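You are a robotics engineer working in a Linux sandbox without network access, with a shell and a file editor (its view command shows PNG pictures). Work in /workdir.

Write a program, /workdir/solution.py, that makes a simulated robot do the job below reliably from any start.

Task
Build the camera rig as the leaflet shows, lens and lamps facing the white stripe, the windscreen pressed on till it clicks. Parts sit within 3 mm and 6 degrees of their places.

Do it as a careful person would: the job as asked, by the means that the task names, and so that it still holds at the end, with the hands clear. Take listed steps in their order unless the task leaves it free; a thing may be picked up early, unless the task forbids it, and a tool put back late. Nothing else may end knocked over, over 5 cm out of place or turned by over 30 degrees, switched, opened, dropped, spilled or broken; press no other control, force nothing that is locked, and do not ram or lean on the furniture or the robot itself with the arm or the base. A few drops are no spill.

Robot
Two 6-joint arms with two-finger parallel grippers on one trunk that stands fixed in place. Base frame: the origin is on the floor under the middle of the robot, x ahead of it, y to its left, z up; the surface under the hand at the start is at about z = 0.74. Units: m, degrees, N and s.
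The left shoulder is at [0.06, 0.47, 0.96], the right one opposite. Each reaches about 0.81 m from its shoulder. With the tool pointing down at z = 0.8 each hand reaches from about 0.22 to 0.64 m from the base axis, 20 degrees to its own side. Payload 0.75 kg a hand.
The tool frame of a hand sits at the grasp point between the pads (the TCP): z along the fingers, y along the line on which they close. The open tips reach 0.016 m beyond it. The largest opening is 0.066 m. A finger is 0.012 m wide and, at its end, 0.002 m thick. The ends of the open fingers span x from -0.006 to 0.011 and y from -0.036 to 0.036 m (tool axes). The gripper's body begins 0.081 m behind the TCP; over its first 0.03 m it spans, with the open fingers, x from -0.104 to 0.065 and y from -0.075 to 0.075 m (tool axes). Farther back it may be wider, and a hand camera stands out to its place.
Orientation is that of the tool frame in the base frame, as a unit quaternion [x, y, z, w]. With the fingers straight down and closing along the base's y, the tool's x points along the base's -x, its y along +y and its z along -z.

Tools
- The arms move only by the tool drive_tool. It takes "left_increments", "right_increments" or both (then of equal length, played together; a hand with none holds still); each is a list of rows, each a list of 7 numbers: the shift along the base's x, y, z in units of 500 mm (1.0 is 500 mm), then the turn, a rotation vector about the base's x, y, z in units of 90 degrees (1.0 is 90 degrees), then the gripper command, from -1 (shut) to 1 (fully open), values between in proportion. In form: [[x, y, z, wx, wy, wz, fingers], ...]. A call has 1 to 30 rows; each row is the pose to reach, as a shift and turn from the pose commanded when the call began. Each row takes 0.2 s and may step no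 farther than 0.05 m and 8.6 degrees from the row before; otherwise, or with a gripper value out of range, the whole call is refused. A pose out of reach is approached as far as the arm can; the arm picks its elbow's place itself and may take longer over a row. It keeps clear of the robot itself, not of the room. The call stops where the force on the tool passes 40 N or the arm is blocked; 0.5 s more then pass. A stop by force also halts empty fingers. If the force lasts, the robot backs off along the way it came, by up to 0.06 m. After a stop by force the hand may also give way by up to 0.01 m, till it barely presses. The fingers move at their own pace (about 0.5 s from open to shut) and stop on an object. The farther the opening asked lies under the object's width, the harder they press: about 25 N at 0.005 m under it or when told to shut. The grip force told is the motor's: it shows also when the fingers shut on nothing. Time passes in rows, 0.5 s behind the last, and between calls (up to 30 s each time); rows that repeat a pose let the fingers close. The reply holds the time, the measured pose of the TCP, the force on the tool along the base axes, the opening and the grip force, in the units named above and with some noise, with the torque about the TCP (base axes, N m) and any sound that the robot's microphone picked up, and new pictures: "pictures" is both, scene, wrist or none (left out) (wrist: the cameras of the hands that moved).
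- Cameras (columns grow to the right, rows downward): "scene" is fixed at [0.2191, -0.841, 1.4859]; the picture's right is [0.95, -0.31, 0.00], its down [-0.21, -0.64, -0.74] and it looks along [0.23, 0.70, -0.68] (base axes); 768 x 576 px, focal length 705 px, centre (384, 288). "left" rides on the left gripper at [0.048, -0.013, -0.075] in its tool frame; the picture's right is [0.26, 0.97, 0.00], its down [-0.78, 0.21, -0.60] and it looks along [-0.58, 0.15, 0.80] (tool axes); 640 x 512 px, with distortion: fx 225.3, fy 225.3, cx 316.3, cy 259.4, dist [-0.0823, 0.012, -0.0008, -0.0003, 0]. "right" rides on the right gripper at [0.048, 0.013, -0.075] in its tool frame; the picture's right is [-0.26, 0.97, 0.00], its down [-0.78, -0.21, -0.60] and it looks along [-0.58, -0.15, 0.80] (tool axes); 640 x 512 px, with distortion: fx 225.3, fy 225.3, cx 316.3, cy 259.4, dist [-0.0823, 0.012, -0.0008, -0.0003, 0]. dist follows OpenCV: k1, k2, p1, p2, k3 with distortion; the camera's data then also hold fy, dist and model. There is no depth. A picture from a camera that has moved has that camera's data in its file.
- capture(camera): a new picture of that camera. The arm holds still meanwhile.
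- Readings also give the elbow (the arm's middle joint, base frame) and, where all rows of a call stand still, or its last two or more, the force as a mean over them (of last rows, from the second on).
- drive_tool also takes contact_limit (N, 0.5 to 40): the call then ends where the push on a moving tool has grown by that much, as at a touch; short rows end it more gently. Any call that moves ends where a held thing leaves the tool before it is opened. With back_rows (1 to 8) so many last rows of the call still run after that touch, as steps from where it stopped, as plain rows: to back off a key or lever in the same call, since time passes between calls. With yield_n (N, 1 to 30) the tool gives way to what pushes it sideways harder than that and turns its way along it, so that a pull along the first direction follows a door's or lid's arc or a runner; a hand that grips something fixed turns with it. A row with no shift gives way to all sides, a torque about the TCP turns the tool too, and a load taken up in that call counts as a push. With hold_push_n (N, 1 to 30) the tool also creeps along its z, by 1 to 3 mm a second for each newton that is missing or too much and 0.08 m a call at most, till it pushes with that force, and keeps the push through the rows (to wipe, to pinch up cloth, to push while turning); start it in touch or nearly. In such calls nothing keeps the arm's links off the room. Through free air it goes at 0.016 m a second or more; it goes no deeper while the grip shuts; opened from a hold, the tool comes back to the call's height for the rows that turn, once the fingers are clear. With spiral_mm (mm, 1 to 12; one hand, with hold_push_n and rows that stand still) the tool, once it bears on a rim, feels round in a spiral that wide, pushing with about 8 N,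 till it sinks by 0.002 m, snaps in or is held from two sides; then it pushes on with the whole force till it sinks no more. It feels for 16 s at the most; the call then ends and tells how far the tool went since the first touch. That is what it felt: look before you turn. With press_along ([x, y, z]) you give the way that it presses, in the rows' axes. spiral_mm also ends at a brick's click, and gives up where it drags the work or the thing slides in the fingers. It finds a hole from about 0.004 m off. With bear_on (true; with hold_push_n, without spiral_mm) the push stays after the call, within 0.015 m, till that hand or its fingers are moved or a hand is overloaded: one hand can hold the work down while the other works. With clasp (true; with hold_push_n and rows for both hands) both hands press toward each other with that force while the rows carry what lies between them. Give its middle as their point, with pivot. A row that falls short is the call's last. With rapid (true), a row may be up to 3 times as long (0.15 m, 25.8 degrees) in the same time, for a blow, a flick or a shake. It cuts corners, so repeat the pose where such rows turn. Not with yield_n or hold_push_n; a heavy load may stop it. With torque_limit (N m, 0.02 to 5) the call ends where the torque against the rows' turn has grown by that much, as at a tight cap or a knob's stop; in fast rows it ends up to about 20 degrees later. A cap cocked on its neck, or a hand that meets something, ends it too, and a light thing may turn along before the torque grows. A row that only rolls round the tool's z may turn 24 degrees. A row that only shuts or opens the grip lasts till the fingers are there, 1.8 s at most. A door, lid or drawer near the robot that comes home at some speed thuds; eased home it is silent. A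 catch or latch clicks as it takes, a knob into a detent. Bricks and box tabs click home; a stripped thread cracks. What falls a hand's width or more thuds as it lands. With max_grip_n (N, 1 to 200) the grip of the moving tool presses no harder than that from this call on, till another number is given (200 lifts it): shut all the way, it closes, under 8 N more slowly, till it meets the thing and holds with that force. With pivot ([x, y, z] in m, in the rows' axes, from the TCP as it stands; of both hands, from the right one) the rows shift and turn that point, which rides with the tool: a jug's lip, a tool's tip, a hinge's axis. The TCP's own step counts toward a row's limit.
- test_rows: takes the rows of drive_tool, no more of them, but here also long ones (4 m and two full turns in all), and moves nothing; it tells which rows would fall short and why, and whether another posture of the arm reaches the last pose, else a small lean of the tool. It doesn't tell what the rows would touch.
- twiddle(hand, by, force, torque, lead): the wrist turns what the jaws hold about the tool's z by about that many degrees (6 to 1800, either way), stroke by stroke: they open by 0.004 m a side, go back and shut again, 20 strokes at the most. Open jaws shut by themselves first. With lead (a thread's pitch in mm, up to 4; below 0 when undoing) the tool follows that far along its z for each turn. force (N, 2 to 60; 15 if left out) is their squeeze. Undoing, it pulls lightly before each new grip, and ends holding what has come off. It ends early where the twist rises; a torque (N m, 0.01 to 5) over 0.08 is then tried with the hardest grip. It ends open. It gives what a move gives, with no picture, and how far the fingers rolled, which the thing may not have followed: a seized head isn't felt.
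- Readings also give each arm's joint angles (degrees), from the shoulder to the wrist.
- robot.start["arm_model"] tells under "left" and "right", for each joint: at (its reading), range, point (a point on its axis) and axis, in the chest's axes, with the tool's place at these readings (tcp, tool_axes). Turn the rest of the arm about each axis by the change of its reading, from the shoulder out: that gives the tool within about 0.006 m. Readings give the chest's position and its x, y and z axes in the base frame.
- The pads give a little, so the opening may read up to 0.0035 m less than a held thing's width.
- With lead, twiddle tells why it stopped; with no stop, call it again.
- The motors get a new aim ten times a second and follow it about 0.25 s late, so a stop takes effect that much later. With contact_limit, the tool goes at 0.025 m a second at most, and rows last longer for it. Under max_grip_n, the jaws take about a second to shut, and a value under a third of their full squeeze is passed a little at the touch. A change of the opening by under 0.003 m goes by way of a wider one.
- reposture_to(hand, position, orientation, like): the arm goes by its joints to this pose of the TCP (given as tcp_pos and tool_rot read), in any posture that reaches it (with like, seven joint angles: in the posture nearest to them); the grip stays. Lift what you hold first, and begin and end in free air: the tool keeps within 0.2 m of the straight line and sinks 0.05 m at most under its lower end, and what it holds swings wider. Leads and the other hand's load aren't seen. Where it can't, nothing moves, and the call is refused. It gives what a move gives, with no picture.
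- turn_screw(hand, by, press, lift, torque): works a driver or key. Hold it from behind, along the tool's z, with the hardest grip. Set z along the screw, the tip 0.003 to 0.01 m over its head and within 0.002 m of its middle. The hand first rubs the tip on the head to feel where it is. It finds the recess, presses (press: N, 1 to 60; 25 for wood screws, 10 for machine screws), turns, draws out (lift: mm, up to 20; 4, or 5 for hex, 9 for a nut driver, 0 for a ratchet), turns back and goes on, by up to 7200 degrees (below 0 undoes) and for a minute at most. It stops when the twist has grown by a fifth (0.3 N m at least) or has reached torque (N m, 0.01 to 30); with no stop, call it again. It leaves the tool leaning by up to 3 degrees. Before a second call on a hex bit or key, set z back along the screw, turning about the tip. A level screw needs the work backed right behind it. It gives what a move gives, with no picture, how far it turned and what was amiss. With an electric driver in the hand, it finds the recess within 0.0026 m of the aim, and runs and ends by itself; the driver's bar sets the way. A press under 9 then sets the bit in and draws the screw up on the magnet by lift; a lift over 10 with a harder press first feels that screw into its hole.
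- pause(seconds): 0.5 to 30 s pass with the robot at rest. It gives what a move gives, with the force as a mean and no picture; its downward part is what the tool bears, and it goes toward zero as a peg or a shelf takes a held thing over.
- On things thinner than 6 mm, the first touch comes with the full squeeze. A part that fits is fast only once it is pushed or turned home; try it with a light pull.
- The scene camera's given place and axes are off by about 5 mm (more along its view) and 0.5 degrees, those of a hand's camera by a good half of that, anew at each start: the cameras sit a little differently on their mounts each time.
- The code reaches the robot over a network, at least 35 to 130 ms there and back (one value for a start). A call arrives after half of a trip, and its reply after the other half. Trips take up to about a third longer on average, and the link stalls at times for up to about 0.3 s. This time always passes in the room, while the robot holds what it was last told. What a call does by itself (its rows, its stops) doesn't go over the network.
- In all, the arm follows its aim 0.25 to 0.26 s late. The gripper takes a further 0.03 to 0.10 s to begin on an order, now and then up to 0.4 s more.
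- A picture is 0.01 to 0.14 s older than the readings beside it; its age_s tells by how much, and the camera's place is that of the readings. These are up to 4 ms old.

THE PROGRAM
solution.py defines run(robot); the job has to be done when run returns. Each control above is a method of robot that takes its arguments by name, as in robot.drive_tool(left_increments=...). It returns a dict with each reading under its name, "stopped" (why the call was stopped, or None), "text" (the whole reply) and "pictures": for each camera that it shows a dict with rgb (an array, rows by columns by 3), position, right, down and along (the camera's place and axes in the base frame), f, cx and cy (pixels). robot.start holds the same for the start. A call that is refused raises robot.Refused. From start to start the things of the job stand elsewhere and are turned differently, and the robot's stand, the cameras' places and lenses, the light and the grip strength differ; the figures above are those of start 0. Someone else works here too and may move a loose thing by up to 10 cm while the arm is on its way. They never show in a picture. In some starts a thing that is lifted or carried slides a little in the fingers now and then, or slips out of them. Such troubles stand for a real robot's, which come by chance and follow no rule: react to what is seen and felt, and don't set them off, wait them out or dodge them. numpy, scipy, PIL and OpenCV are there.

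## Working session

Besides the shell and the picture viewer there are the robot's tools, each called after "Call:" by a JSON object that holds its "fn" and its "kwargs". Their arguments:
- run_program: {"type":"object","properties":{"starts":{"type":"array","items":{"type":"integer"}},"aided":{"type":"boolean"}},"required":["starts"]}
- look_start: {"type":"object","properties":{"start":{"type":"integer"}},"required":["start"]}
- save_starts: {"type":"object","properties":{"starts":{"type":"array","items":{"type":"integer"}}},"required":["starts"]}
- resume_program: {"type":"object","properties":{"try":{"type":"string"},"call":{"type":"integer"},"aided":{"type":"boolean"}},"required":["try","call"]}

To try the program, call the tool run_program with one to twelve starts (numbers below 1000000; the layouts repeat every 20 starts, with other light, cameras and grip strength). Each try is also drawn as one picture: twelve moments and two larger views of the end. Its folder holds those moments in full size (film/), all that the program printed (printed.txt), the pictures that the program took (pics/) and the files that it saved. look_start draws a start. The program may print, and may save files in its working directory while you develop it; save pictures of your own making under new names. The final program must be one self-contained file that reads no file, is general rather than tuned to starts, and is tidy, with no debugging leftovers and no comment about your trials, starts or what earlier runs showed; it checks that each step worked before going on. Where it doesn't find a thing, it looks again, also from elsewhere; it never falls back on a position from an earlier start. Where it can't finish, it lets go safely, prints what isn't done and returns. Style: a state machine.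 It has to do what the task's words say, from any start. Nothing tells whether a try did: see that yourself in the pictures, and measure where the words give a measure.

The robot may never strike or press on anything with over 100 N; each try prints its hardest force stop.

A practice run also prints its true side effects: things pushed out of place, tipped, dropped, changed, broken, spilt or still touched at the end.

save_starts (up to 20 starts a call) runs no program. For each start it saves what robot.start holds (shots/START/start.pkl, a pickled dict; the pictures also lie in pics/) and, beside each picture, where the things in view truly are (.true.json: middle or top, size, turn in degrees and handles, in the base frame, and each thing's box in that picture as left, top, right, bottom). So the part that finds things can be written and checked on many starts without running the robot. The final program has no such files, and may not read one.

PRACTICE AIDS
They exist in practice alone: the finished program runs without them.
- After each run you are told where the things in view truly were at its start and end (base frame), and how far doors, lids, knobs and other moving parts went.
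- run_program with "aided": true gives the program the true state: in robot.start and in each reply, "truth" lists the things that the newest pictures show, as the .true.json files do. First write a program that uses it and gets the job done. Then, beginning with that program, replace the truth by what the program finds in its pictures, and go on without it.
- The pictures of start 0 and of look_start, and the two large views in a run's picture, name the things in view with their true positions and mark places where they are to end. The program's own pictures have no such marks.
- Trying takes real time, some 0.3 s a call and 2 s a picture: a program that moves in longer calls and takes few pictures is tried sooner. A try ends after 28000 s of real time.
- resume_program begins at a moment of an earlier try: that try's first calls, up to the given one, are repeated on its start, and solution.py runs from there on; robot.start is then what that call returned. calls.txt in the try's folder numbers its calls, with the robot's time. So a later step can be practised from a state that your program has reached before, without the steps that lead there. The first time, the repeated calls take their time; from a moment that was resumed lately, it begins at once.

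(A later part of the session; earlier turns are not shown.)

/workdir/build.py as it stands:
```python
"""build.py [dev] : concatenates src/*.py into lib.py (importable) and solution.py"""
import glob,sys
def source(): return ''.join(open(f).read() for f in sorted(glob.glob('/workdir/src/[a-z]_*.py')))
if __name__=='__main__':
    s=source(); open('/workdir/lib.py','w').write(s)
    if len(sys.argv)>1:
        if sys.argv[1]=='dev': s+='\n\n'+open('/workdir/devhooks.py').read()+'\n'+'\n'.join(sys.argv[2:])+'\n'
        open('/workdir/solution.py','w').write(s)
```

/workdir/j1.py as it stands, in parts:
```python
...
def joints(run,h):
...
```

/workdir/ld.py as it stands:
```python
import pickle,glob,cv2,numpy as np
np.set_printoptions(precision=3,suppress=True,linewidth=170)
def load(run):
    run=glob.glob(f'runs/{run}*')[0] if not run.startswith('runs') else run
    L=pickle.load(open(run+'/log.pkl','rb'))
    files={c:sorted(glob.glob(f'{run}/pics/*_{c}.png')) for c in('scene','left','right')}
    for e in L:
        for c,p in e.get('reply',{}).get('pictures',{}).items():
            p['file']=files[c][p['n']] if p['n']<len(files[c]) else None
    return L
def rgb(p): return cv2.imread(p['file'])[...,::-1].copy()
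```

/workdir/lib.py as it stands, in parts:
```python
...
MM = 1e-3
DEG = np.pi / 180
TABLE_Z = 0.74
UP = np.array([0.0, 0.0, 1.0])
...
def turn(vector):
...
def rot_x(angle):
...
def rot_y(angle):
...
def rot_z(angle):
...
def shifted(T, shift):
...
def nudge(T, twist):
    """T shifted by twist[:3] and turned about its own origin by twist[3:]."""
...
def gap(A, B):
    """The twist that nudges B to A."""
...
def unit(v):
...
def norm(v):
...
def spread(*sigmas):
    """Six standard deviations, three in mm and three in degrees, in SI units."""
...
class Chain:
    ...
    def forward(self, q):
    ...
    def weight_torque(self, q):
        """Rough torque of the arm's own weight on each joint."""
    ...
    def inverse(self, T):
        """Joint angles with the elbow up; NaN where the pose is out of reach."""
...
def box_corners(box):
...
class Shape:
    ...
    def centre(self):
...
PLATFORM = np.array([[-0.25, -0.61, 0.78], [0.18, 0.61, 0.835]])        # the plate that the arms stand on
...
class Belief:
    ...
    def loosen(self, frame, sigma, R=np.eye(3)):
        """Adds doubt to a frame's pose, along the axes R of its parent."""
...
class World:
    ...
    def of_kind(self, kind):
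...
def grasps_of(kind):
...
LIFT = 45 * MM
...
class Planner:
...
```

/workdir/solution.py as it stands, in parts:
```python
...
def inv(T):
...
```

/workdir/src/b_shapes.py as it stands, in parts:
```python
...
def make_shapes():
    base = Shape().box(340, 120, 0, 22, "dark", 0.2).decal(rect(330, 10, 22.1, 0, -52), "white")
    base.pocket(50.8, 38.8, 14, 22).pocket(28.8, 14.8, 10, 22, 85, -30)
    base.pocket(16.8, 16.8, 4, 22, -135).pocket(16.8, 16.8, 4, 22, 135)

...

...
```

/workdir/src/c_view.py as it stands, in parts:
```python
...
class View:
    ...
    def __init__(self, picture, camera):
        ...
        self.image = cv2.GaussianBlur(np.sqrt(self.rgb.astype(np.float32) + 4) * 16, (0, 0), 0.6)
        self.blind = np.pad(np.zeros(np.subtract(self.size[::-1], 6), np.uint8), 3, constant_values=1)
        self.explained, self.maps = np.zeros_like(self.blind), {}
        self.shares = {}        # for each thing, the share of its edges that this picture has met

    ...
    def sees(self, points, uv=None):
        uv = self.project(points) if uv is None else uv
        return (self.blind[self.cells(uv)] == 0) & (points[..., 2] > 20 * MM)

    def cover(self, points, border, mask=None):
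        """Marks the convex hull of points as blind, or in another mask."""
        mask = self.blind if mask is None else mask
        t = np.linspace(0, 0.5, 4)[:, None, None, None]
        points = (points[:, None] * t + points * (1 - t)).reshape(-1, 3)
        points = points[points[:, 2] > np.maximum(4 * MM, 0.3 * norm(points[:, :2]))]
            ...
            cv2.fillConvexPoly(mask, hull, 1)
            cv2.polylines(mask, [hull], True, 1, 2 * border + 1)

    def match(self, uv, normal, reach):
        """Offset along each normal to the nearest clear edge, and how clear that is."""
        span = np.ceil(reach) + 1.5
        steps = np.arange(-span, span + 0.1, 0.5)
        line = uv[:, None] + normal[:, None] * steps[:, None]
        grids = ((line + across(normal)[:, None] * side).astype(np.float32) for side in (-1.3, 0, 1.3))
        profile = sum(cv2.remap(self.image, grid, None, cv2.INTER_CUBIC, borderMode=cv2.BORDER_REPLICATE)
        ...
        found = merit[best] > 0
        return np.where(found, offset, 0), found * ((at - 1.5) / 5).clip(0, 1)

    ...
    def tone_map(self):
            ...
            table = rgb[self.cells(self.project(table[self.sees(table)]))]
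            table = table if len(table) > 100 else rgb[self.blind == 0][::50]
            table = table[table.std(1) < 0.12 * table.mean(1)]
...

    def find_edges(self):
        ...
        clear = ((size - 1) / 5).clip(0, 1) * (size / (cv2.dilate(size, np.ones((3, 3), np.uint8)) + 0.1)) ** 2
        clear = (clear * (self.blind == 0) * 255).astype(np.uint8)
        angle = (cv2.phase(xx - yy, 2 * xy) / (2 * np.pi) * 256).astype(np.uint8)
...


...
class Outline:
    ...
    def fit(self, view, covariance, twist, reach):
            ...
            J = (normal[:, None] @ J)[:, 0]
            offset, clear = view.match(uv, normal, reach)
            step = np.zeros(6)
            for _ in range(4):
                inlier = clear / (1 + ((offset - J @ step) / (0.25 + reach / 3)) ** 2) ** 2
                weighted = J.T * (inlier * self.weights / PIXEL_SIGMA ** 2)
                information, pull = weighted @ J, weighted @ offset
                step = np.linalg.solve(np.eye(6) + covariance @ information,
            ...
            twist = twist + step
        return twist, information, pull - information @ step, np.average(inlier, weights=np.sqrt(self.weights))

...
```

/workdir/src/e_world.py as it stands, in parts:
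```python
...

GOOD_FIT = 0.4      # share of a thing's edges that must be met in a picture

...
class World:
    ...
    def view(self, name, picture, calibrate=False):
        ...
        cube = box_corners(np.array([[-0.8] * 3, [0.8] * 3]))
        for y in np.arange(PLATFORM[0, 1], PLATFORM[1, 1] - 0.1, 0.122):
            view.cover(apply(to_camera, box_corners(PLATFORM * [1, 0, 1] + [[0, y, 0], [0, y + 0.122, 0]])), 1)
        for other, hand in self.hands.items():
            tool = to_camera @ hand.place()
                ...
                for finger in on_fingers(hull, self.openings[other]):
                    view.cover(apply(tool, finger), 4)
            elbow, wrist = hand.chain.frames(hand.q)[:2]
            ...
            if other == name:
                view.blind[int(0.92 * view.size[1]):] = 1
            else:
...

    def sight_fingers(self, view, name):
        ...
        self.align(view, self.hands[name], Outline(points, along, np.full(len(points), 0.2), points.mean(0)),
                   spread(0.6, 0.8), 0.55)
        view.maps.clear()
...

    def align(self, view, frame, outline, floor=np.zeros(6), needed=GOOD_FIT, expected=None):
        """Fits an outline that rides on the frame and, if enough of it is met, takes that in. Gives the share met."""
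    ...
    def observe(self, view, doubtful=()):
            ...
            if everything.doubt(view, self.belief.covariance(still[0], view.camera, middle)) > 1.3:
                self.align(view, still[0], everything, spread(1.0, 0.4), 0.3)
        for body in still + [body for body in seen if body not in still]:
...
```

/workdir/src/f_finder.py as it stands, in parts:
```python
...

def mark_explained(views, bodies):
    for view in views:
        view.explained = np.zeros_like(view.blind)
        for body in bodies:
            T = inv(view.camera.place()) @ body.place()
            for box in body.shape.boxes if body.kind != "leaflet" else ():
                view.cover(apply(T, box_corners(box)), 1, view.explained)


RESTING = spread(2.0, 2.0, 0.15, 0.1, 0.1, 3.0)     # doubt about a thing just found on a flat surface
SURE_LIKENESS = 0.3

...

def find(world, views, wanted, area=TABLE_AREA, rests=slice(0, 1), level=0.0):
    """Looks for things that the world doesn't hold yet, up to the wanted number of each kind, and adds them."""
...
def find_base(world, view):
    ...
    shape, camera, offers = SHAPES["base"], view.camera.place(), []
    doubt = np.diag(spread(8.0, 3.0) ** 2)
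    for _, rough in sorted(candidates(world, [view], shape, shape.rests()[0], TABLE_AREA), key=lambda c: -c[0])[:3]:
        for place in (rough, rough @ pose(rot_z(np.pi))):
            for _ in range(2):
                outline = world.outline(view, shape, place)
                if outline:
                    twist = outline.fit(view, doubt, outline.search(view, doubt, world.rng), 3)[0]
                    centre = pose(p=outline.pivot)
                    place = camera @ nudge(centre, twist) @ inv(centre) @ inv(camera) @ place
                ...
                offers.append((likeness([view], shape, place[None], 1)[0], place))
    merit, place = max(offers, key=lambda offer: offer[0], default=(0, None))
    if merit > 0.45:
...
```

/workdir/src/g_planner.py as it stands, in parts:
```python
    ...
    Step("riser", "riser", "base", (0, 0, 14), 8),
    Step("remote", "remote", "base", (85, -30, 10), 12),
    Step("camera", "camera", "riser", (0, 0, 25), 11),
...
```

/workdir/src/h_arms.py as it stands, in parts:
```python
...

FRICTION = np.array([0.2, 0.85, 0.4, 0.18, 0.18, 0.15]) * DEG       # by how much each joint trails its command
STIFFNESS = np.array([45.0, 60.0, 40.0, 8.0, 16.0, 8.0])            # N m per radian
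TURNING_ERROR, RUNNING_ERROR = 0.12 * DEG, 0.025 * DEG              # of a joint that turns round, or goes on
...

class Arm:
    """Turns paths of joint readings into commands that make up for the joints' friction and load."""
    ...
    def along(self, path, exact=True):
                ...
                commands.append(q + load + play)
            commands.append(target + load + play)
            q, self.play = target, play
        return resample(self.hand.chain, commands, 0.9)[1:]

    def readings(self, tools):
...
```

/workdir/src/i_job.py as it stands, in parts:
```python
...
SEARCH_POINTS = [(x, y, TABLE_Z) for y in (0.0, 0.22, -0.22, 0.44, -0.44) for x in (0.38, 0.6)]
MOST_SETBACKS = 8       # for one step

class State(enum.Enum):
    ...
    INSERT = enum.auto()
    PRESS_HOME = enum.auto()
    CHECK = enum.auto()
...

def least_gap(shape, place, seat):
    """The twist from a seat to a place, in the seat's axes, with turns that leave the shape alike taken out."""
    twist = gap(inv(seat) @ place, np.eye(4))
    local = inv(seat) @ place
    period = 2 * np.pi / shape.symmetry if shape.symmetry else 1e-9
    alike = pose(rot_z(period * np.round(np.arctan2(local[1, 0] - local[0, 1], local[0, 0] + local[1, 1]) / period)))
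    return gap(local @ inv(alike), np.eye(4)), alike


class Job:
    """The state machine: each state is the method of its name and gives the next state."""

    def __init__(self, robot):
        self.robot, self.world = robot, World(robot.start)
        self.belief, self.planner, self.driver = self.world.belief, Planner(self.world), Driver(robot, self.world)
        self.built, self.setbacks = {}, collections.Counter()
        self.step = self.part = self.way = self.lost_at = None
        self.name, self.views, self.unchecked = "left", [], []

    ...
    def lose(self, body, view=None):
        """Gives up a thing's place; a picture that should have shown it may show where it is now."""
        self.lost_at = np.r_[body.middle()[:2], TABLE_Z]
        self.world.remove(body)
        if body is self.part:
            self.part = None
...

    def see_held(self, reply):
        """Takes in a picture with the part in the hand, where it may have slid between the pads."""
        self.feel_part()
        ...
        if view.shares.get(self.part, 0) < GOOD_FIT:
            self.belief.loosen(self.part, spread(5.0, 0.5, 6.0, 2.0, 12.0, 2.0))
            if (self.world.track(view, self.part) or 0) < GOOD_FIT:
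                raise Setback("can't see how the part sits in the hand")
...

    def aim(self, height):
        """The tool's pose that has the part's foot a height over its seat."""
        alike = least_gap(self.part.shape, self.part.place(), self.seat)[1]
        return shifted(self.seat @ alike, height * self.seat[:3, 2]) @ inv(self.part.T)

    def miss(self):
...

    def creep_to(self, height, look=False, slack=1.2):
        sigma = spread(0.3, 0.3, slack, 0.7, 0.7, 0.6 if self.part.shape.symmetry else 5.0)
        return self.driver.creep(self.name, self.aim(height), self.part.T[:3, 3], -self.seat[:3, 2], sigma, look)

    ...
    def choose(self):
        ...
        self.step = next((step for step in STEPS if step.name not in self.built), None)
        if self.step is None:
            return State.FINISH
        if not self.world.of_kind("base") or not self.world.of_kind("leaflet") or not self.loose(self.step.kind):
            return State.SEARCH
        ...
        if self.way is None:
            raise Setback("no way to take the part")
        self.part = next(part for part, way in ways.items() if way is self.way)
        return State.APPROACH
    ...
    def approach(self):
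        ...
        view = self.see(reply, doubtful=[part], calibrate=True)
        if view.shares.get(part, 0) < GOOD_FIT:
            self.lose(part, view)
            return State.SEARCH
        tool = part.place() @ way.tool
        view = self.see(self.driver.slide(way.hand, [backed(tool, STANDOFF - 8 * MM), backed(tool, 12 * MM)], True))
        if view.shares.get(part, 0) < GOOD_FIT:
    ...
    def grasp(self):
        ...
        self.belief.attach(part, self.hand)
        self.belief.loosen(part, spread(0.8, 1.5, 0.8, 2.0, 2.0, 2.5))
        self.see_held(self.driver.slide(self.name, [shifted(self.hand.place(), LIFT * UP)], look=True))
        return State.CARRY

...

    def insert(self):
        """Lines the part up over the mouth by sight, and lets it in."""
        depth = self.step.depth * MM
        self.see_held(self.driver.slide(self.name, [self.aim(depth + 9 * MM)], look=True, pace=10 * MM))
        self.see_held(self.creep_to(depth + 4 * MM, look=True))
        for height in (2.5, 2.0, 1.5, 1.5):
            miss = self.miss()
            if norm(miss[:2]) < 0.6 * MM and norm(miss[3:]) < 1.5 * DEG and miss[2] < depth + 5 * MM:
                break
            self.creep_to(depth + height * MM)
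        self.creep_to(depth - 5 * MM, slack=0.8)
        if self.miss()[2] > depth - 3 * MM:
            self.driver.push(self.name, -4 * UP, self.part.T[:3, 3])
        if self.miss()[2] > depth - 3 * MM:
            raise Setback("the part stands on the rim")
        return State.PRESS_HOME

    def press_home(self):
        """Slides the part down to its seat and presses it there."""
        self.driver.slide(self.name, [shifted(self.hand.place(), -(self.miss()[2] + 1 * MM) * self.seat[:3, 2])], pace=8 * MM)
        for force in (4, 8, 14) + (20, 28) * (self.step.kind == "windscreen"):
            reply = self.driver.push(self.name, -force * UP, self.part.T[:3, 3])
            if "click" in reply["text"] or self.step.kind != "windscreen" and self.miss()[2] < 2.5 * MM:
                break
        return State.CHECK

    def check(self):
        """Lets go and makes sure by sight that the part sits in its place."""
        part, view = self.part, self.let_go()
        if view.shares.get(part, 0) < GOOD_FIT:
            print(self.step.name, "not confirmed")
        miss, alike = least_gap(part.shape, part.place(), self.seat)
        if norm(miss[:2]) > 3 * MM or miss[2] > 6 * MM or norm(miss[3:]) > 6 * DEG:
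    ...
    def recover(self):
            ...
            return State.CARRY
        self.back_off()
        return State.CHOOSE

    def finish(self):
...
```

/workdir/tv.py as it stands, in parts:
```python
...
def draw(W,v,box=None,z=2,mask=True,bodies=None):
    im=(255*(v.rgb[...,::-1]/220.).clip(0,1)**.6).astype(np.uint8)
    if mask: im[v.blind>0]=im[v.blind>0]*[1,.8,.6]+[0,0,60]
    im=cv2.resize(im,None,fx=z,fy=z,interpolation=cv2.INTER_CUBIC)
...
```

```bash
cd /workdir && export OMP_NUM_THREADS=1 OPENBLAS_NUM_THREADS=1 && cat > j3.py <<'EOF'
from j1 import *
from scipy.optimize import least_squares
ch,D=joints(sys.argv[1],sys.argv[2]);q=np.array([d['q'] for d in D]);T=np.array([d['T'] for d in D])
dirs=np.zeros((len(D),6))
for k,d in enumerate(D):
    if k:
        c=ch.inverse(d['path']);dq=np.diff(c,axis=0)
        for j in range(6):
            m=np.flatnonzero(np.abs(dq[:,j])>.02*DEG)
            if len(m) and abs(q[k,j]-q[k-1,j])>.3*DEG and np.sign(dq[m[-1],j])==np.sign(q[k,j]-q[k-1,j]): dirs[k,j]=np.sign(dq[m[-1],j])
ok=np.array([not(11<=d['i']<=20 or 26<=d['i']<=40 or 97<=d['i']<=110) for d in D])[:,None]*(dirs!=0)
G=ch.weight_torque(q)
print(q[0]/DEG, gap(ch.forward(q[0]),T[0])*U)
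for mode in range(3):
    def res(x):
        l=(ch.inverse(nudge(T,x[:6]/U))-q)/DEG
        return np.r_[((l-(x[6:12]+(mode>1)*x[18:24]*np.abs(G))*dirs-(mode>0)*x[12:18]*G)*ok).ravel(),.01*x]
    s=least_squares(res,np.zeros(24),loss='soft_l1',f_scale=.15);r=res(s.x)[:-24].reshape(-1,6)
    print(mode,'anchor',s.x[:6],'F',s.x[6:12],'grav',s.x[12:18],'Fg',s.x[18:],'\n rms',np.sqrt((r**2).sum(0)/ok.sum(0)))
for k,d in enumerate(D):
    if ok[k].any() and (d['i']<47 or d['i']>110): print(d['i'],len(d['path'])-1,r[k].round(2),G[k,1:5].round(1))
EOF
python j3.py 010 right
```

```text
[52.101 17.608 80.799 -0.008 82.479 51.819] [ 0.     0.     0.    -0.702  0.539  0.283]
0 anchor [-1.758  0.755  1.954  0.069  0.893  0.308] F [0.143 0.655 0.285 0.077 0.221 0.095] grav [0. 0. 0. 0. 0. 0.] Fg [0. 0. 0. 0. 0. 0.] 
 rms [0.162 0.402 0.324 0.381 0.302 0.375]
1 anchor [-3.1   -0.438  4.746 -0.103  0.563  0.404] F [0.163 0.742 0.353 0.061 0.227 0.076] grav [ 0.    -0.145  0.11   1.455 -0.531  7.599] Fg [0. 0. 0. 0. 0. 0.] 
 rms [0.185 0.234 0.291 0.294 0.298 0.326]
2 anchor [-3.235 -0.497  4.879 -0.105  0.583  0.379] F [ 0.162  0.126  0.935 -0.168  0.168  0.123] grav [ 0.    -0.149  0.105  1.474 -0.021 15.904] Fg [  0.      0.101  -0.185   1.318   0.787 -10.402] 
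 rms [0.188 0.237 0.285 0.287 0.285 0.322]
1 11 [-0.27  0.15 -0.28 -0.02  0.4  -0.48] [ 2.2  4.2 -0.1  0.3]
3 9 [-0.05 -0.47  0.3   0.52 -0.01  0.33] [ 8.5  3.6 -0.2 -0.3]
4 8 [-0.24  0.03  0.08  0.02  0.16 -0.21] [ 7.5  3.7 -0.1 -0.2]
5 6 [ 0.11 -0.47  0.35 -0.12  0.19 -0.25] [5.5 4.1 0.  0.3]
6 5 [-0.26 -0.98  0.43  0.04  0.02 -0.27] [8.1 4.3 0.2 0.4]
8 20 [ 0.23  0.25 -0.02  0.55 -0.6  -0.08] [ 6.   2.5 -0.4 -0.4]
9 9 [ 0.13  0.17  0.15  1.09 -0.23 -0.62] [ 6.2  2.1 -0.3 -0.4]
10 1 [ 0.23  0.25  0.08  0.74 -0.24 -0.39] [ 6.2  2.1 -0.3 -0.4]
21 5 [ 0.22  0.54 -0.31  0.94  0.25  0.  ] [ 6.7  2.4 -0.5 -0.6]
22 20 [ 0.    0.13  0.    0.   -0.19 -0.14] [ 8.   3.7 -0.2  0.2]
23 2 [-0.   -0.01  0.41  0.   -0.84 -0.43] [ 8.1  3.6 -0.1  0.1]
24 6 [-0.    0.09 -0.23  0.64 -0.37 -0.4 ] [ 8.3  3.4 -0.1  0.2]
25 1 [ 0.    0.06 -0.32  0.   -0.41 -0.17] [ 8.4  3.4 -0.1  0.2]
41 5 [ 0.05 -0.    0.34  0.41 -0.17  0.  ] [ 9.   3.9 -0.1  0.2]
42 12 [ 0.39  0.   -0.27 -0.2   0.03  0.48] [ 5.6  3.1 -0.2  0.1]
43 7 [-0.06  0.09 -0.17 -0.08 -0.1  -0.  ] [ 5.9  2.7 -0.1  0.1]
44 5 [-0.07  0.24 -0.22 -0.19 -0.1   0.21] [ 5.5  3.2 -0.2  0.1]
45 2 [-0.11 -0.03 -0.   -0.05  0.12 -0.05] [ 5.7  3.  -0.2  0.1]
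46 2 [-0.05 -0.04 -0.01 -0.04  0.15  0.08] [ 5.6  3.1 -0.2  0.1]
111 5 [-0.11 -0.06  0.17  0.29 -0.27 -0.42] [ 8.   3.5  0.2 -0. ]
112 3 [ 0.11 -0.04 -0.03 -0.02 -0.11 -0.17] [ 7.8  3.8  0.2 -0. ]
113 3 [ 0.04  0.   -0.37 -0.16  0.18 -0.29] [ 7.8  3.9  0.2 -0. ]
114 3 [ 0.13 -0.28 -0.01  0.    0.05 -0.23] [7.8 4.  0.3 0. ]
115 4 [ 0.33 -0.84  0.62  0.01 -0.31  0.13] [7.9 3.9 0.3 0. ]
116 4 [ 0.    0.1  -1.05  0.3   0.73  0.24] [8.3 3.4 0.2 0. ]
117 12 [-0.95 -0.7   0.03  0.33  0.73 -1.3 ] [ 1.6  4.2 -0.   0.3]
```

```bash
cd /workdir && export OMP_NUM_THREADS=1 OPENBLAS_NUM_THREADS=1 && cp solution.py runs/010_start43/prog.py && cat > rp.py <<'EOF'
"""rp.py RUN [pics like r18 l3 ...] : replays the run with ITS program (runs/RUN/prog.py), pickles (world, view) at each picture to /tmp/snap/RUN/<pic>.pkl"""
import sys,os,glob,pickle,importlib.util,copy,numpy as np
from ld import load,rgb
class End(BaseException): pass
class Replay:
    class Refused(Exception): pass
    def __init__(s,run,last=10**6): s.L=load(run);s.i=0;s.last=last;s.start=s.get()
    def get(s):
        if s.i>=len(s.L) or s.i>s.last: raise End
        e=s.L[s.i];s.i+=1
        if 'refused' in e: raise s.Refused(e['refused'])
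        r=dict(e['reply']);r['pictures']={c:dict(p,rgb=rgb(p)) for c,p in r['pictures'].items()};return r
    def __getattr__(s,name): return lambda **kw: s.get()
def module(path):
    spec=importlib.util.spec_from_file_location('lib',path);m=importlib.util.module_from_spec(spec);sys.modules['lib']=m;spec.loader.exec_module(m);return m
def dump(job,v,path):
    maps,im=v.maps,v.image;v.maps={};shapes={}
    for b in set(job.world.bodies)|set(v.shares): shapes[b]=b.shape;b.shape=None
    pickle.dump(dict(world=job.world,view=v,part=job.part,step=job.step,way=job.way,built=job.built,name=job.name),open(path,'wb'))
    for b,s in shapes.items(): b.shape=s
    v.maps=maps
if __name__=='__main__':
    run=glob.glob(f'runs/{sys.argv[1]}*')[0];m=module(run+'/prog.py');out='/tmp/snap/'+sys.argv[1];os.makedirs(out,exist_ok=True)
    R=Replay(run,*map(int,sys.argv[2:]))
    m.ON_SEE=lambda job,v,robot: dump(job,v,'%s/%s%d.pkl'%(out,job.name[0],robot.count[job.name]))
    os.chdir(out)
    for e in R.L:
        for p in e.get('reply',{}).get('pictures',{}).values(): p['file']='/workdir/'+p['file'] if p['file'] else None
    try: m.run(R)
    except End: pass
EOF
cat >> tv.py <<'EOF'
def snap(run,pic):
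    d=pickle.load(open(f'/tmp/snap/{run}/{pic}.pkl','rb'))
    for b in list(d['world'].bodies)+list(d['view'].shares): b.shape=SHAPES[b.kind]
    return d
def crop(W,v,b,size=200,z=2,**kw):
    c=v.project(apply(inv(v.camera.place()),b.middle()[None]))[0].round().astype(int);c=c.clip(size//2,np.array(v.size)-size//2)
    return draw(W,v,(c[0]-size//2,c[1]-size//2,c[0]+size//2,c[1]+size//2),z,**kw)
EOF
cat > sv.py <<'EOF'
"""sv.py RUN size zoom pics... -> v/a.png ; a pic with a trailing - has no overlay; size 0 = whole"""
from tv import *
import sys
ims=[];size,z=int(sys.argv[2]),int(sys.argv[3])
for n in sys.argv[4:]:
    d=snap(sys.argv[1],n.rstrip('-'));W,v=d['world'],d['view'];kw=dict(mask=False,bodies=[Body('drive',pose(p=(9,9,9)))]) if n[-1]=='-' else {}
    ims.append(crop(W,v,d['part'],size,z,**kw) if size else draw(W,v,z=z,**kw))
    cv2.putText(ims[-1],n,(4,14),0,.5,(0,255,255),1)
mont(ims,min(len(ims),max(1,1290//ims[0].shape[1])),'v/a.png')
EOF
time python rp.py 010 46 && python sv.py 010 0 1 r8 r9 r10 r19
```

```text
riser: can't see how the part sits in the hand
clock 117 calls 47 real 46 cpu 47 {'riser': 1}
real	0m46.999s
user	0m45.950s
sys	0m1.005s
```

View /workdir/v/a.png

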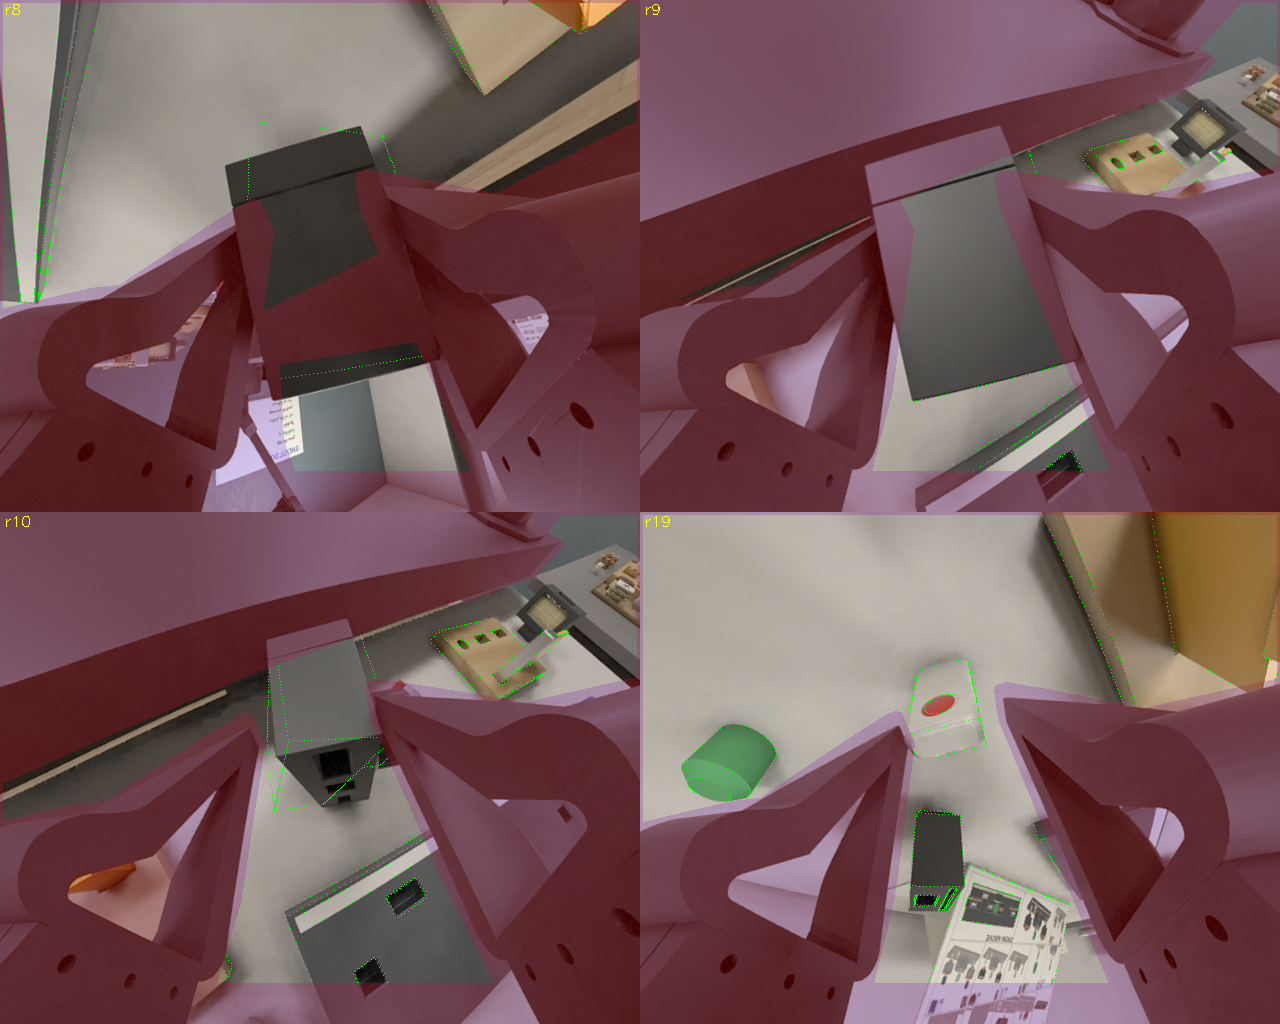

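```bash
cd /workdir && export OMP_NUM_THREADS=1 OPENBLAS_NUM_THREADS=1 && cat > p2.py <<'EOF'
from tv import *
d=snap('010','r6');W=d['world'];P=Planner(W);b=W.of_kind('camera')[0];g=grasps_of('camera')
print(b.place()[:3,3],np.arctan2(b.place()[1,0],b.place()[0,0])/DEG,len(g.costs))
lean=np.arccos(-g.tools[:,2,2].clip(-1,1))/DEG
c=P.appraise('right',b,b.place(),g,OPEN_BY,LIFT)[:,0]
tools=b.place()@g.tools;pc,q=P.posture_cost('right',tools)
for i in np.flatnonzero((lean<35)&(g.costs<4)): print(round(lean[i]),(apply(g.tools[i],PAD[None])[0]*1e3).round(),g.tools[i,1,1].round(),c[i].round(1),pc[i].round(1),(P.arm_clearance('right',tools[i:i+1],q[i:i+1],.056,[b])*1e3).round(1))
print([ (o.kind,o.place()[:3,3].round(3)) for o in W.bodies])
EOF
python p2.py
```

```text
[ 0.265 -0.16   0.806] 116.23709766934928 50
30 [35.  0. 55.] -1.0 inf inf [-218.6]
20 [33.  0. 53.] -1.0 inf inf [-231.1]
20 [34.  0. 56.] -1.0 inf inf [-233.9]
10 [33.  0. 53.] -1.0 inf inf [-240.1]
10 [33.  0. 56.] -1.0 inf inf [-243.]
0 [32.  0. 53.] -1.0 inf inf [-242.7]
0 [32.  0. 56.] -1.0 inf inf [-245.7]
10 [31.  0. 56.] -1.0 inf inf [-241.8]
10 [-31.   0.  56.] 1.0 inf inf [-241.7]
0 [-32.   0.  53.] 1.0 inf inf [-242.8]
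0 [-32.   0.  56.] 1.0 inf inf [-245.8]
10 [-33.   0.  53.] 1.0 inf inf [-240.3]
10 [-33.   0.  56.] 1.0 inf inf [-243.2]
20 [-33.   0.  53.] 1.0 inf inf [-231.4]
20 [-34.   0.  56.] 1.0 inf inf [-234.2]
30 [-35.   0.  55.] 1.0 inf inf [-219.]
[('base', array([ 0.447, -0.055,  0.74 ])), ('left rack', array([0.28, 0.24, 0.74])), ('right rack', array([ 0.292, -0.34 ,  0.74 ])), ('pole', array([0.314, 0.185, 0.746])), ('filter', array([0.325, 0.275, 0.746])), ('pole', array([ 0.333, -0.29 ,  0.746])), ('filter', array([ 0.333, -0.381,  0.746])), ('drive', array([ 0.263, -0.282,  0.746])), ('leaflet', array([0.689, 0.002, 0.74 ])), ('lamp', array([ 0.537, -0.311,  0.74 ])), ('camera', array([ 0.265, -0.16 ,  0.806])), ('battery', array([0.524, 0.273, 0.74 ])), ('battery', array([0.434, 0.273, 0.74 ])), ('battery', array([ 0.361, -0.488,  0.74 ])), ('windscreen', array([ 0.556, -0.469,  0.74 ])), ('riser', array([ 0.271, -0.003,  0.74 ])), ('microphone', array([0.536, 0.177, 0.74 ])), ('holder', array([ 0.402, -0.267,  0.74 ])), ('remote', array([ 0.427, -0.406,  0.74 ]))]
```

```bash
cd /workdir && export OMP_NUM_THREADS=1 OPENBLAS_NUM_THREADS=1 && python - <<'EOF'
s=open('src/c_view.py').read()
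s=s.replace('''        self.blind = np.pad(np.zeros(np.subtract(self.size[::-1], 6), np.uint8), 3, constant_values=1)
        self.explained, self.maps = np.zeros_like(self.blind), {}
''','''        self.sight = np.pad(np.full(np.subtract(self.size[::-1], 6), 255, np.uint8), 3)     # how far, in cm
        self.explained, self.maps = np.zeros_like(self.sight), {}
''')
s=s.replace('''        return (self.blind[self.cells(uv)] == 0) & (points[..., 2] > 20 * MM)

    def cover(self, points, border, mask=None):
        """Marks the convex hull of points as blind, or in another mask."""
        mask = self.blind if mask is None else mask
        t = np.linspace(0, 0.5, 4)[:, None, None, None]
''','''        return (self.sight[self.cells(uv)] > 100 * points[..., 2]) & (points[..., 2] > 20 * MM)

    def hull(self, points, border):
        """The pixels within the convex hull of points."""
        mask = np.zeros_like(self.sight)
        t = np.linspace(0, 0.5, 4)[:, None, None, None]
''')
s=s.replace('''            cv2.polylines(mask, [hull], True, 1, 2 * border + 1)
''','''            cv2.polylines(mask, [hull], True, 1, 2 * border + 1)
        return mask.view(bool)

    def cover(self, points, border, depth=None):
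        """Marks the convex hull of points as hiding what lies behind it, or beyond a depth."""
        depth = points[:, 2].min() if depth is None else depth
        np.minimum(self.sight, np.uint8(np.clip(100 * depth, 0, 255)), out=self.sight, where=self.hull(points, border))
''')
s=s.replace('rgb[self.blind == 0][::50]','rgb[self.sight == 255][::50]').replace('(clear * (self.blind == 0) * 255)','(clear * (self.sight > 0) * 255)')
s=s.replace('''        return np.where(found, offset, 0), found * ((at - 1.5) / 5).clip(0, 1)''','''        return np.where(found, offset, 0), found * at''')
s=s.replace('''            offset, clear = view.match(uv, normal, reach)
            step = np.zeros(6)
            for _ in range(4):
                inlier = clear / (1 + ((offset - J @ step) / (0.25 + reach / 3)) ** 2) ** 2
                weighted = J.T * (inlier * self.weights / PIXEL_SIGMA ** 2)
''','''            offset, contrast = view.match(uv, normal, reach)
            step = np.zeros(6)
            for _ in range(4):
                inlier = 1 / (1 + ((offset - J @ step) / (0.25 + reach / 3)) ** 2) ** 2
                weighted = J.T * (inlier * ((contrast - 1.5) / 5).clip(0, 1) * self.weights / PIXEL_SIGMA ** 2)
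''')
s=s.replace('''        return twist, information, pull - information @ step, np.average(inlier, weights=np.sqrt(self.weights))''','''        global DBG; DBG = contrast, offset - J @ step, self.weights
        met = np.sqrt(inlier) * ((contrast - 1.2) / 2).clip(0, 1)
        return twist, information, pull - information @ step, np.average(met, weights=np.sqrt(self.weights))''')
s=s.replace('"""Offset along each normal to the nearest clear edge, and how clear that is."""','"""Offset along each normal to the nearest clear edge, and its contrast."""')
open('src/c_view.py','w').write(s)
s=open('src/e_world.py').read()
s=s.replace('''        for y in np.arange(PLATFORM[0, 1], PLATFORM[1, 1] - 0.1, 0.122):
            view.cover(apply(to_camera, box_corners(PLATFORM * [1, 0, 1] + [[0, y, 0], [0, y + 0.122, 0]])), 1)
''','')
s=s.replace("view.cover(apply(tool, finger), 4)","view.cover(apply(tool, finger), 4, 0 if other == name else None)")
s=s.replace("view.blind[int(0.92 * view.size[1]):] = 1","view.sight[int(0.92 * view.size[1]):] = 0")
open('src/e_world.py','w').write(s)
s=open('src/f_finder.py').read()
a=s.index('def mark_explained');b=s.index('RESTING =')
s=s[:a]+'''def mark_explained(views, bodies):
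    """Marks the pixels of the known things and of the plate that the arms stand on."""
    plate = [PLATFORM * [1, 0, 1] + [[0, y, 0], [0, y + 0.122, 0]] for y in np.arange(-5, 5) * 0.122]
    boxes = [box_corners(box) for box in plate] + [apply(body.place(), box_corners(box)) for body in bodies
                                                   if body.kind != "leaflet" for box in body.shape.boxes]
    for view in views:
        to_camera = inv(view.camera.place())
        view.explained = np.any([view.hull(apply(to_camera, corners), 1) for corners in boxes], 0)


'''+s[b:]
open('src/f_finder.py','w').write(s)
s=open('tv.py').read()
s=s.replace("if mask: im[v.blind>0]=im[v.blind>0]*[1,.8,.6]+[0,0,60]","if mask: im[v.sight<30]=im[v.sight<30]*[1,.9,.8]+[0,0,25]")
s=s.replace("    return d\n","    v=d['view']\n    if not hasattr(v,'sight'): v.sight=d['world'].view(d['name'],dict(rgb=v.rgb,f=v.f,cx=v.centre[0],cy=v.centre[1],dist=v.dist)).sight\n    return d\n")
open('tv.py','w').write(s)
EOF
cat > s1.py <<'EOF'
from tv import *
rng=np.random.default_rng(0)
def scores(W,v,b,T):
    o=W.outline(v,b.shape,T,[b])
    if o is None: return None
    C=np.diag(spread(2,2.)**2);o.fit(v,C,o.search(v,C,rng),3);c,r,w=lib.DBG;w=np.sqrt(w)
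    return [np.average(((c-a)/s).clip(0,1)/(1+(r/k)**2)**p,weights=w) for a,s,k,p in ((1.5,5,.75,2),(1.2,2,.75,2),(1.2,2,.75,1),(1.5,2.5,1,1),(2,3,1,1))]
for n in 'r11 r12 r13 r14 r17 r18 r19 r20 r21 r22'.split():
    d=snap('010',n);W,v,b=d['world'],d['view'],d['part']
    F=[scores(W,v,b,nudge(b.place(),np.r_[rot_z(rng.uniform(0,7))@[rng.uniform(.012,.04),0,0],0,0,rng.normal()*.3])) for _ in range(25)];F=np.array([f for f in F if f])
    print(n,b.kind,np.round(scores(W,v,b,b.place()),2),'false med',np.median(F,0).round(2),'max',F.max(0).round(2))
EOF
python s1.py
```

```text
r11 riser [0.65 0.66 0.76 0.82 0.82] false med [0.16 0.18 0.24 0.25 0.23] max [0.37 0.4  0.46 0.47 0.45]
r12 riser [0.56 0.57 0.7  0.76 0.76] false med [0.12 0.15 0.21 0.21 0.2 ] max [0.3  0.31 0.37 0.39 0.38]
r13 riser [0.56 0.57 0.69 0.75 0.74] false med [0.14 0.17 0.21 0.22 0.2 ] max [0.29 0.3  0.36 0.37 0.36]
r14 riser [0.65 0.66 0.75 0.79 0.79] false med [0.15 0.18 0.24 0.25 0.23] max [0.68 0.69 0.77 0.82 0.81]
r17 riser [0.63 0.64 0.76 0.82 0.82] false med [0.13 0.16 0.21 0.22 0.2 ] max [0.45 0.48 0.55 0.56 0.54]
r18 remote [0.49 0.56 0.66 0.68 0.64] false med [0.09 0.13 0.16 0.16 0.12] max [0.21 0.23 0.28 0.29 0.28]
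r19 remote [0.35 0.41 0.52 0.55 0.5 ] false med [0.09 0.11 0.15 0.14 0.12] max [0.18 0.24 0.29 0.28 0.24]
r20 remote [0.47 0.55 0.67 0.7  0.66] false med [0.11 0.14 0.16 0.15 0.15] max [0.23 0.34 0.39 0.37 0.31]
r21 remote [0.44 0.52 0.64 0.69 0.64] false med [0.07 0.1  0.13 0.13 0.11] max [0.29 0.3  0.34 0.35 0.35]
r22 remote [0.45 0.53 0.65 0.68 0.63] false med [0.11 0.14 0.16 0.16 0.13] max [0.46 0.54 0.63 0.66 0.61]
```

```bash
cd /workdir && export OMP_NUM_THREADS=1 OPENBLAS_NUM_THREADS=1 && python - <<'EOF'
def sub(f,*pairs):
    s=open('src/'+f).read()
    for a,b in zip(pairs[::2],pairs[1::2]):
        assert a in s,(f,a)
        s=s.replace(a,b)
    open('src/'+f,'w').write(s)
def between(f,a,b,new):
    s=open('src/'+f).read();i=s.index(a);j=s.index(b,i) if b else len(s);open('src/'+f,'w').write(s[:i]+new+s[j:])
open('ed.py','w').write('''def sub(f,*pairs):
    s=open('src/'+f).read()
    for a,b in zip(pairs[::2],pairs[1::2]):
        assert a in s,(f,a)
        s=s.replace(a,b)
    open('src/'+f,'w').write(s)
def between(f,a,b,new):
    s=open('src/'+f).read();i=s.index(a);j=s.index(b,i) if b else len(s);open('src/'+f,'w').write(s[:i]+new+s[j:])
''')
sub('c_view.py','''        global DBG; DBG = contrast, offset - J @ step, self.weights
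        met = np.sqrt(inlier) * ((contrast - 1.2) / 2).clip(0, 1)
''','''        met = ((contrast - 1.5) / 2.5).clip(0, 1) / (1 + (offset - J @ step) ** 2)
''')
sub('e_world.py','GOOD_FIT = 0.4 ','GOOD_FIT = 0.45',
'''    def align(self''','''    def trial(self, view, shape, place, sigma, but=()):
        """The share of a shape's edges met at its best place near a given one, and that place. Nothing is taken in."""
        outline, doubt = self.outline(view, shape, place, but), np.diag(sigma ** 2)
        if outline is None:
            return 0.0, place
        twist, _, _, share = outline.fit(view, doubt, outline.search(view, doubt, self.rng), 3)
        centre = view.camera.place() @ pose(p=outline.pivot)
        return share, centre @ nudge(np.eye(4), twist) @ inv(centre) @ place

    def align(self''','spread(1.0, 0.4), 0.3)','spread(1.0, 0.4), 0.38)','spread(0.6, 0.8), 0.55)','spread(0.6, 0.8), 0.6)')
between('f_finder.py','    doubt = np.diag(spread(8.0, 3.0) ** 2)','    merit, place = max(offers','''    for _, rough in sorted(candidates(world, [view], shape, shape.rests()[0], TABLE_AREA), key=lambda c: -c[0])[:3]:
        for place in (rough, rough @ pose(rot_z(np.pi))):
            for _ in range(2):
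                place = world.trial(view, shape, place, spread(8.0, 3.0))[1]
            if view.sees(apply(inv(camera) @ place, shape.spots)).mean() > 0.55:
                offers.append((likeness([view], shape, place[None], 1)[0], place))
''')
sub('f_finder.py','''def find(world''','''def turned_over(world, view, body):
    """The body's place turned by half a turn, if the view shows that clearly better; else None."""
    shape = body.shape
    centre = pose(p=[0, 0, shape.centre[2]])
    turns = [rot_x(np.pi)] + [rot_y(np.pi), rot_z(np.pi)] * (shape.symmetry == 1)
    places = [body.place()] + [body.place() @ centre @ pose(R) @ inv(centre) for R in turns]
    trials = [world.trial(view, shape, place, spread(2.5, 2.5), [body]) for place in places]
    share, place = max(trials[1:], key=lambda trial: trial[0] + 0.05 * trial[1][2, 2])
    return place if share + 0.05 * (place[2, 2] - places[0][2, 2]) > max(trials[0][0] + 0.06, GOOD_FIT) else None


def find(world''')
sub('g_planner.py','(85, -30, 10), 12','(85, -30.5, 8), 14')
sub('b_shapes.py','pocket(28.8, 14.8, 10, 22, 85, -30)','pocket(28.8, 14.8, 8, 22, 85, -30.5)')
sub('h_arms.py','[45.0, 60.0, 40.0, 8.0, 16.0, 8.0])  ','[43.0, 280.0, 227.0, 12.0, 38.0, 10.0])','[0.2, 0.85, 0.4, 0.18, 0.18, 0.15]','[0.17, 0.78, 0.36, 0.15, 0.2, 0.12]',
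'''        return resample(self.hand.chain, commands, 0.9)[1:]
''','''        return eased(self.hand.chain, resample(self.hand.chain, commands, 0.9))[1:]
''',
'''class Arm:''','''def eased(chain, path):
    """The path with its last row drawn out, so that the joints don't swing past their aim."""
    twist = gap(*chain.forward(path[-2:]))
    length = norm(twist[:3]) + 0.2 * norm(twist[3:])
    shares = [0.6, 0.88] if length > 20 * MM else [0.75] if length > 7 * MM else []
    return np.r_[path[:-1], path[-2] + np.outer(shares + [1], path[-1] - path[-2])]


class Arm:''','''            commands.append(target + load + play)
''','''            commands.append(target + load + play)
''')
between('i_job.py','def least_gap','class Job','''def least_gap(shape, place, seat):
    """The twist from a seat to a place in the seat's axes, less the turn that leaves the shape alike; and that turn."""
    local, period = inv(seat) @ place, 2 * np.pi / shape.symmetry if shape.symmetry else 1e-9
    alike = pose(rot_z(period * np.round(np.arctan2(local[1, 0] - local[0, 1], local[0, 0] + local[1, 1]) / period)))
    return gap(local @ inv(alike), np.eye(4)), alike


def squared(shape, T):
    """A part's pose in the tool's axes once the pads have centred it and turned it square."""
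    closing = T[1, :3] * [1, 1, 0]
    if shape.symmetry:
        closing[np.abs(closing[:2]).argmin()] = 0
    axis, pads = T[:3, :3] @ unit(closing), pose(p=PAD)
    T = pads @ pose(turn(unit(np.cross(axis, [0, 1, 0])) * np.arccos(min(axis[1], 1)))) @ inv(pads) @ T
    return shifted(T, [0, -T[1, 3], 0])


''')
sub('i_job.py','''        self.lost_at = np.r_[body.middle()[:2], TABLE_Z]
''','''        self.lost_at = np.r_[body.middle()[:2], TABLE_Z]
        self.setbacks[self.step] += 1
''','''        if self.step is None:
            return State.FINISH
''','''        if self.step is None or self.setbacks[self.step] > MOST_SETBACKS:
            return State.FINISH
''','''            raise Setback("no way to take the part")
''','''            for part in ways:
                self.lose(part)
            raise Setback("no way to take the part")
''','''        if view.shares.get(part, 0) < GOOD_FIT:
            self.lose(part, view)
            return State.SEARCH
        tool = part.place() @ way.tool
''','''        other_way = turned_over(self.world, view, part)
        if other_way is not None:
            self.lose(part)
            adopt(self.world, [view], part.kind, other_way, spread(1.5, 1.5))
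            return State.CHOOSE
        if view.shares.get(part, 0) < GOOD_FIT:
            self.lose(part, view)
            return State.SEARCH
        tool = part.place() @ way.tool
''','''        self.belief.loosen(part, spread(0.8, 1.5, 0.8, 2.0, 2.0, 2.5))
        self.see_held(self.driver.slide(self.name, [shifted(self.hand.place(), LIFT * UP)], look=True))
''','''        self.belief.loosen(part, spread(0.8, 1.0, 0.8, 1.5, 1.5, 2.0))
        guesses = [squared(part.shape, part.T), part.T]
        part.T = guesses[0]
        self.see_held(self.driver.slide(self.name, [shifted(self.hand.place(), LIFT * UP)], look=True), guesses)
''','''    def see_held(self, reply):
''','''    def see_held(self, reply, guesses=()):
''','''            self.belief.loosen(self.part, spread(5.0, 0.5, 6.0, 2.0, 12.0, 2.0))
            if''','''            trials = [self.world.trial(view, self.part.shape, self.hand.place() @ T, spread(5.0, 8.0), [self.part])
                      for T in [before, *guesses] * 2]
            self.part.T = inv(self.hand.place()) @ max(trials, key=lambda trial: trial[0])[1]
            self.belief.loosen(self.part, spread(3.0, 4.0))
            if''','''        self.back_off()
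        return State.CHOOSE
''','''        if self.planner.arm_clearance(self.name, self.hand.place()[None], self.hand.q[None], FULL_OPENING) < AMPLE:
            self.back_off()
        return State.CHOOSE
''')
between('i_job.py','    def insert(self)','    def check(self)','''    def insert(self):
        """Lines the part up over the mouth by sight and lets it in; from the rim it looks and tries again."""
        depth = self.step.depth * MM
        self.see_held(self.driver.slide(self.name, [self.aim(depth + 10 * MM)], look=True, pace=10 * MM))
        self.see_held(self.creep_to(depth + 5 * MM, look=True))
        for beside in BESIDE:
            for height in (3.0, 2.0, 1.5):
                miss = self.miss() - np.r_[beside, np.zeros(4)]
                if norm(miss[:2]) < 0.8 * MM and norm(miss[3:]) < 2.5 * DEG and miss[2] < depth + 7 * MM:
                    break
                self.creep_to(min(miss[2], depth + height * MM), beside)
            self.creep_to(depth - 5 * MM, beside, slack=0.8)
            if self.miss()[2] > depth - 3.5 * MM:
                reply = self.driver.push(self.name, -3 * UP, self.part.T[:3, 3], look=True)
                self.see_held(reply)
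            if self.miss()[2] < depth - 3.5 * MM:
                return State.PRESS_HOME
            self.driver.push(self.name, np.zeros(3), np.zeros(3))
            self.see_held(self.driver.slide(self.name, [self.aim(depth + 5 * MM)], look=True))
        raise Setback("the part won't go in")

    def press_home(self):
        """Slides the part down to its seat and presses it there."""
        down = -(self.miss()[2] + 0.5 * MM) * self.seat[:3, 2]
        self.driver.slide(self.name, [shifted(self.hand.place(), down)], pace=8 * MM)
        for force in (3, 7, 12) + (18, 25) * (self.step.kind == "windscreen"):
            reply = self.driver.push(self.name, -force * UP, self.part.T[:3, 3])
            if "click" in reply["text"] or self.step.kind != "windscreen" and self.miss()[2] < 2.5 * MM:
                break
        return State.CHECK

''')
sub('i_job.py','''    def aim(self, height):
        """The tool's pose that has the part's foot a height over its seat."""
        alike = least_gap(self.part.shape, self.part.place(), self.seat)[1]
        return shifted(self.seat @ alike, height * self.seat[:3, 2]) @ inv(self.part.T)
''','''    def aim(self, height, beside=(0, 0)):
        """The tool's pose that has the part's foot a height over its seat."""
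        alike = least_gap(self.part.shape, self.part.place(), self.seat)[1]
        return self.seat @ pose(p=(*beside, height)) @ alike @ inv(self.part.T)
''','def creep_to(self, height, look=False, slack=1.2):','def creep_to(self, height, beside=(0, 0), look=False, slack=1.2):',
'''        return self.driver.creep(self.name, self.aim(height), self.part.T[:3, 3], -self.seat[:3, 2], sigma, look)''',
'''        return self.driver.creep(self.name, self.aim(height, beside), self.part.T[:3, 3], -self.seat[:3, 2], sigma, look)''',
'MOST_SETBACKS = 8 ','''BESIDE = np.array([[0, 0], [0, 0], [0, 1.2], [0, -1.2], [1.2, 0], [-1.2, 0]]) * MM     # aims of the tries at a mouth
MOST_SETBACKS = 6 ''')
EOF
cat > tr.py <<'EOF'
"""tr.py RUN [from to] : compact trace; with call numbers the full lines"""
import sys,glob,re
L=open(glob.glob(f'runs/{sys.argv[1]}*/trace.txt')[0]).read().split('\n')[:-1]
if len(sys.argv)>2:
    for l in L:
        if int(sys.argv[2])<=int(l.split()[0])<=int(sys.argv[3]): print(re.sub(r' +',' ',l).replace('-0.0','0').replace(' 0.0',' 0'))
else:
    out=''
    for l in L:
        w=l.split()
        if w[2]=='==': out+='\n'+' '.join(w[:2]+w[3:])+' :'
        elif w[2]=='SETBACK': out+=' !!['+w[0]+' '+' '.join(w[4:])[:60]+']'
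        elif w[2]=='see':
            m=re.findall(r'([a-z]{3})(\d+)',l.split('|')[1]);k=out.split('\n')[-1].split();kind=k[k.index('cost')-2][:3] if 'cost' in k else ''
            out+=' '+w[3]+'='+('/'.join(v for n,v in m if n==kind) or '-')
        elif w[2] in('creep','push'): out+=' '+w[2][0]+('(click)' if 'click' in l else '')
        elif w[3]=='->' and w[4] in('SEARCH','PRESS_HOME','FINISH'): out+=' '+w[4][:5]+w[0]
        if 'sound' in l and 'click' not in l: out+=' {'+l.split('sound')[1][:30]+'}'
    print(out)
EOF
(python t9.py 20 21 23 25 27 > /tmp/a.txt 2>&1 &) ; sleep 3; python t9.py 29 31 33 36 38 > /tmp/b.txt 2>&1; sleep 8; cat /tmp/a.txt /tmp/b.txt
```

```text
20 (0, 'right') 6+22s missing [] base off [ 1.5  1.8 -0. ] max err [1.9 1.9 0.8 0.5 2.2 1.4] leaflet[ 0.84 -0.03  0.74]
21 (0, 'right') 5+19s missing [] base off [ 4.1  0.2 -0.1] max err [1.2 1.8 0.7 1.1 1.8 1.4] leaflet[0.75 0.01 0.74]
23 (0, 'left') 4+17s missing [] base off [4.3 0.1 0.2] max err [2.2 1.7 0.5 0.5 2.  1.6] leaflet[0.69 0.   0.74]
25 (0, 'left') 4+18s missing [] base off [-2.9  2.6  0. ] max err [1.7 1.2 0.5 0.3 1.9 0.8] leaflet[ 0.73 -0.    0.74]
27 (0, 'left') 4+18s missing [] base off [-0.3 -2.  -0.4] max err [1.8 1.2 0.9 0.5 1.6 1.2] leaflet[0.78 0.1  0.74]
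29 (0, 'left') 5+21s missing [] base off [ 7.4  0.4 -0.1] max err [2.8 1.5 0.6 0.6 1.6 2.9] leaflet[ 0.79 -0.06  0.74]
31 (0, 'right') 6+20s missing [] base off [ 3.4 -0.7  0.4] max err [3.4 2.4 0.6 0.4 2.2 2.5] leaflet[ 0.76 -0.07  0.74]
33 (0, 'left') 3+19s missing [] base off [-1.3  2.8  0.4] max err [3.9 2.6 0.9 0.7 2.6 1. ] leaflet[0.76 0.03 0.74]
36 (0, 'right') 5+18s missing [] base off [ 9.9 -0.8  0.7] max err [3.2 2.3 0.8 0.4 2.2 4. ] leaflet[0.77 0.03 0.74]
38 (0, 'left') 4+19s missing [] base off [ 5.8 -0.2 -0.4] max err [1.4 1.4 0.8 0.5 1.8 0.4] leaflet[ 0.79 -0.03  0.74] battery[ 0.47 -0.21  0.76]
```

```bash
cd /workdir && export OMP_NUM_THREADS=1 OPENBLAS_NUM_THREADS=1 && cat > after.sh <<'EOF'
#!/bin/bash
# after.sh : copies solution.py into the newest run's folders and prints their compact traces
cd /workdir; n=$(ls runs | sort | tail -1 | cut -c1-3)
for d in runs/${n}_*; do [ -f $d/prog.py ] || cp solution.py $d/prog.py; echo "## $d"; [ "$1" = q ] || python tr.py $(basename $d); done
EOF
chmod +x after.sh
python build.py dev "MAX_CLOCK=520" && python -c "import solution"
```

```text
(no output)
```

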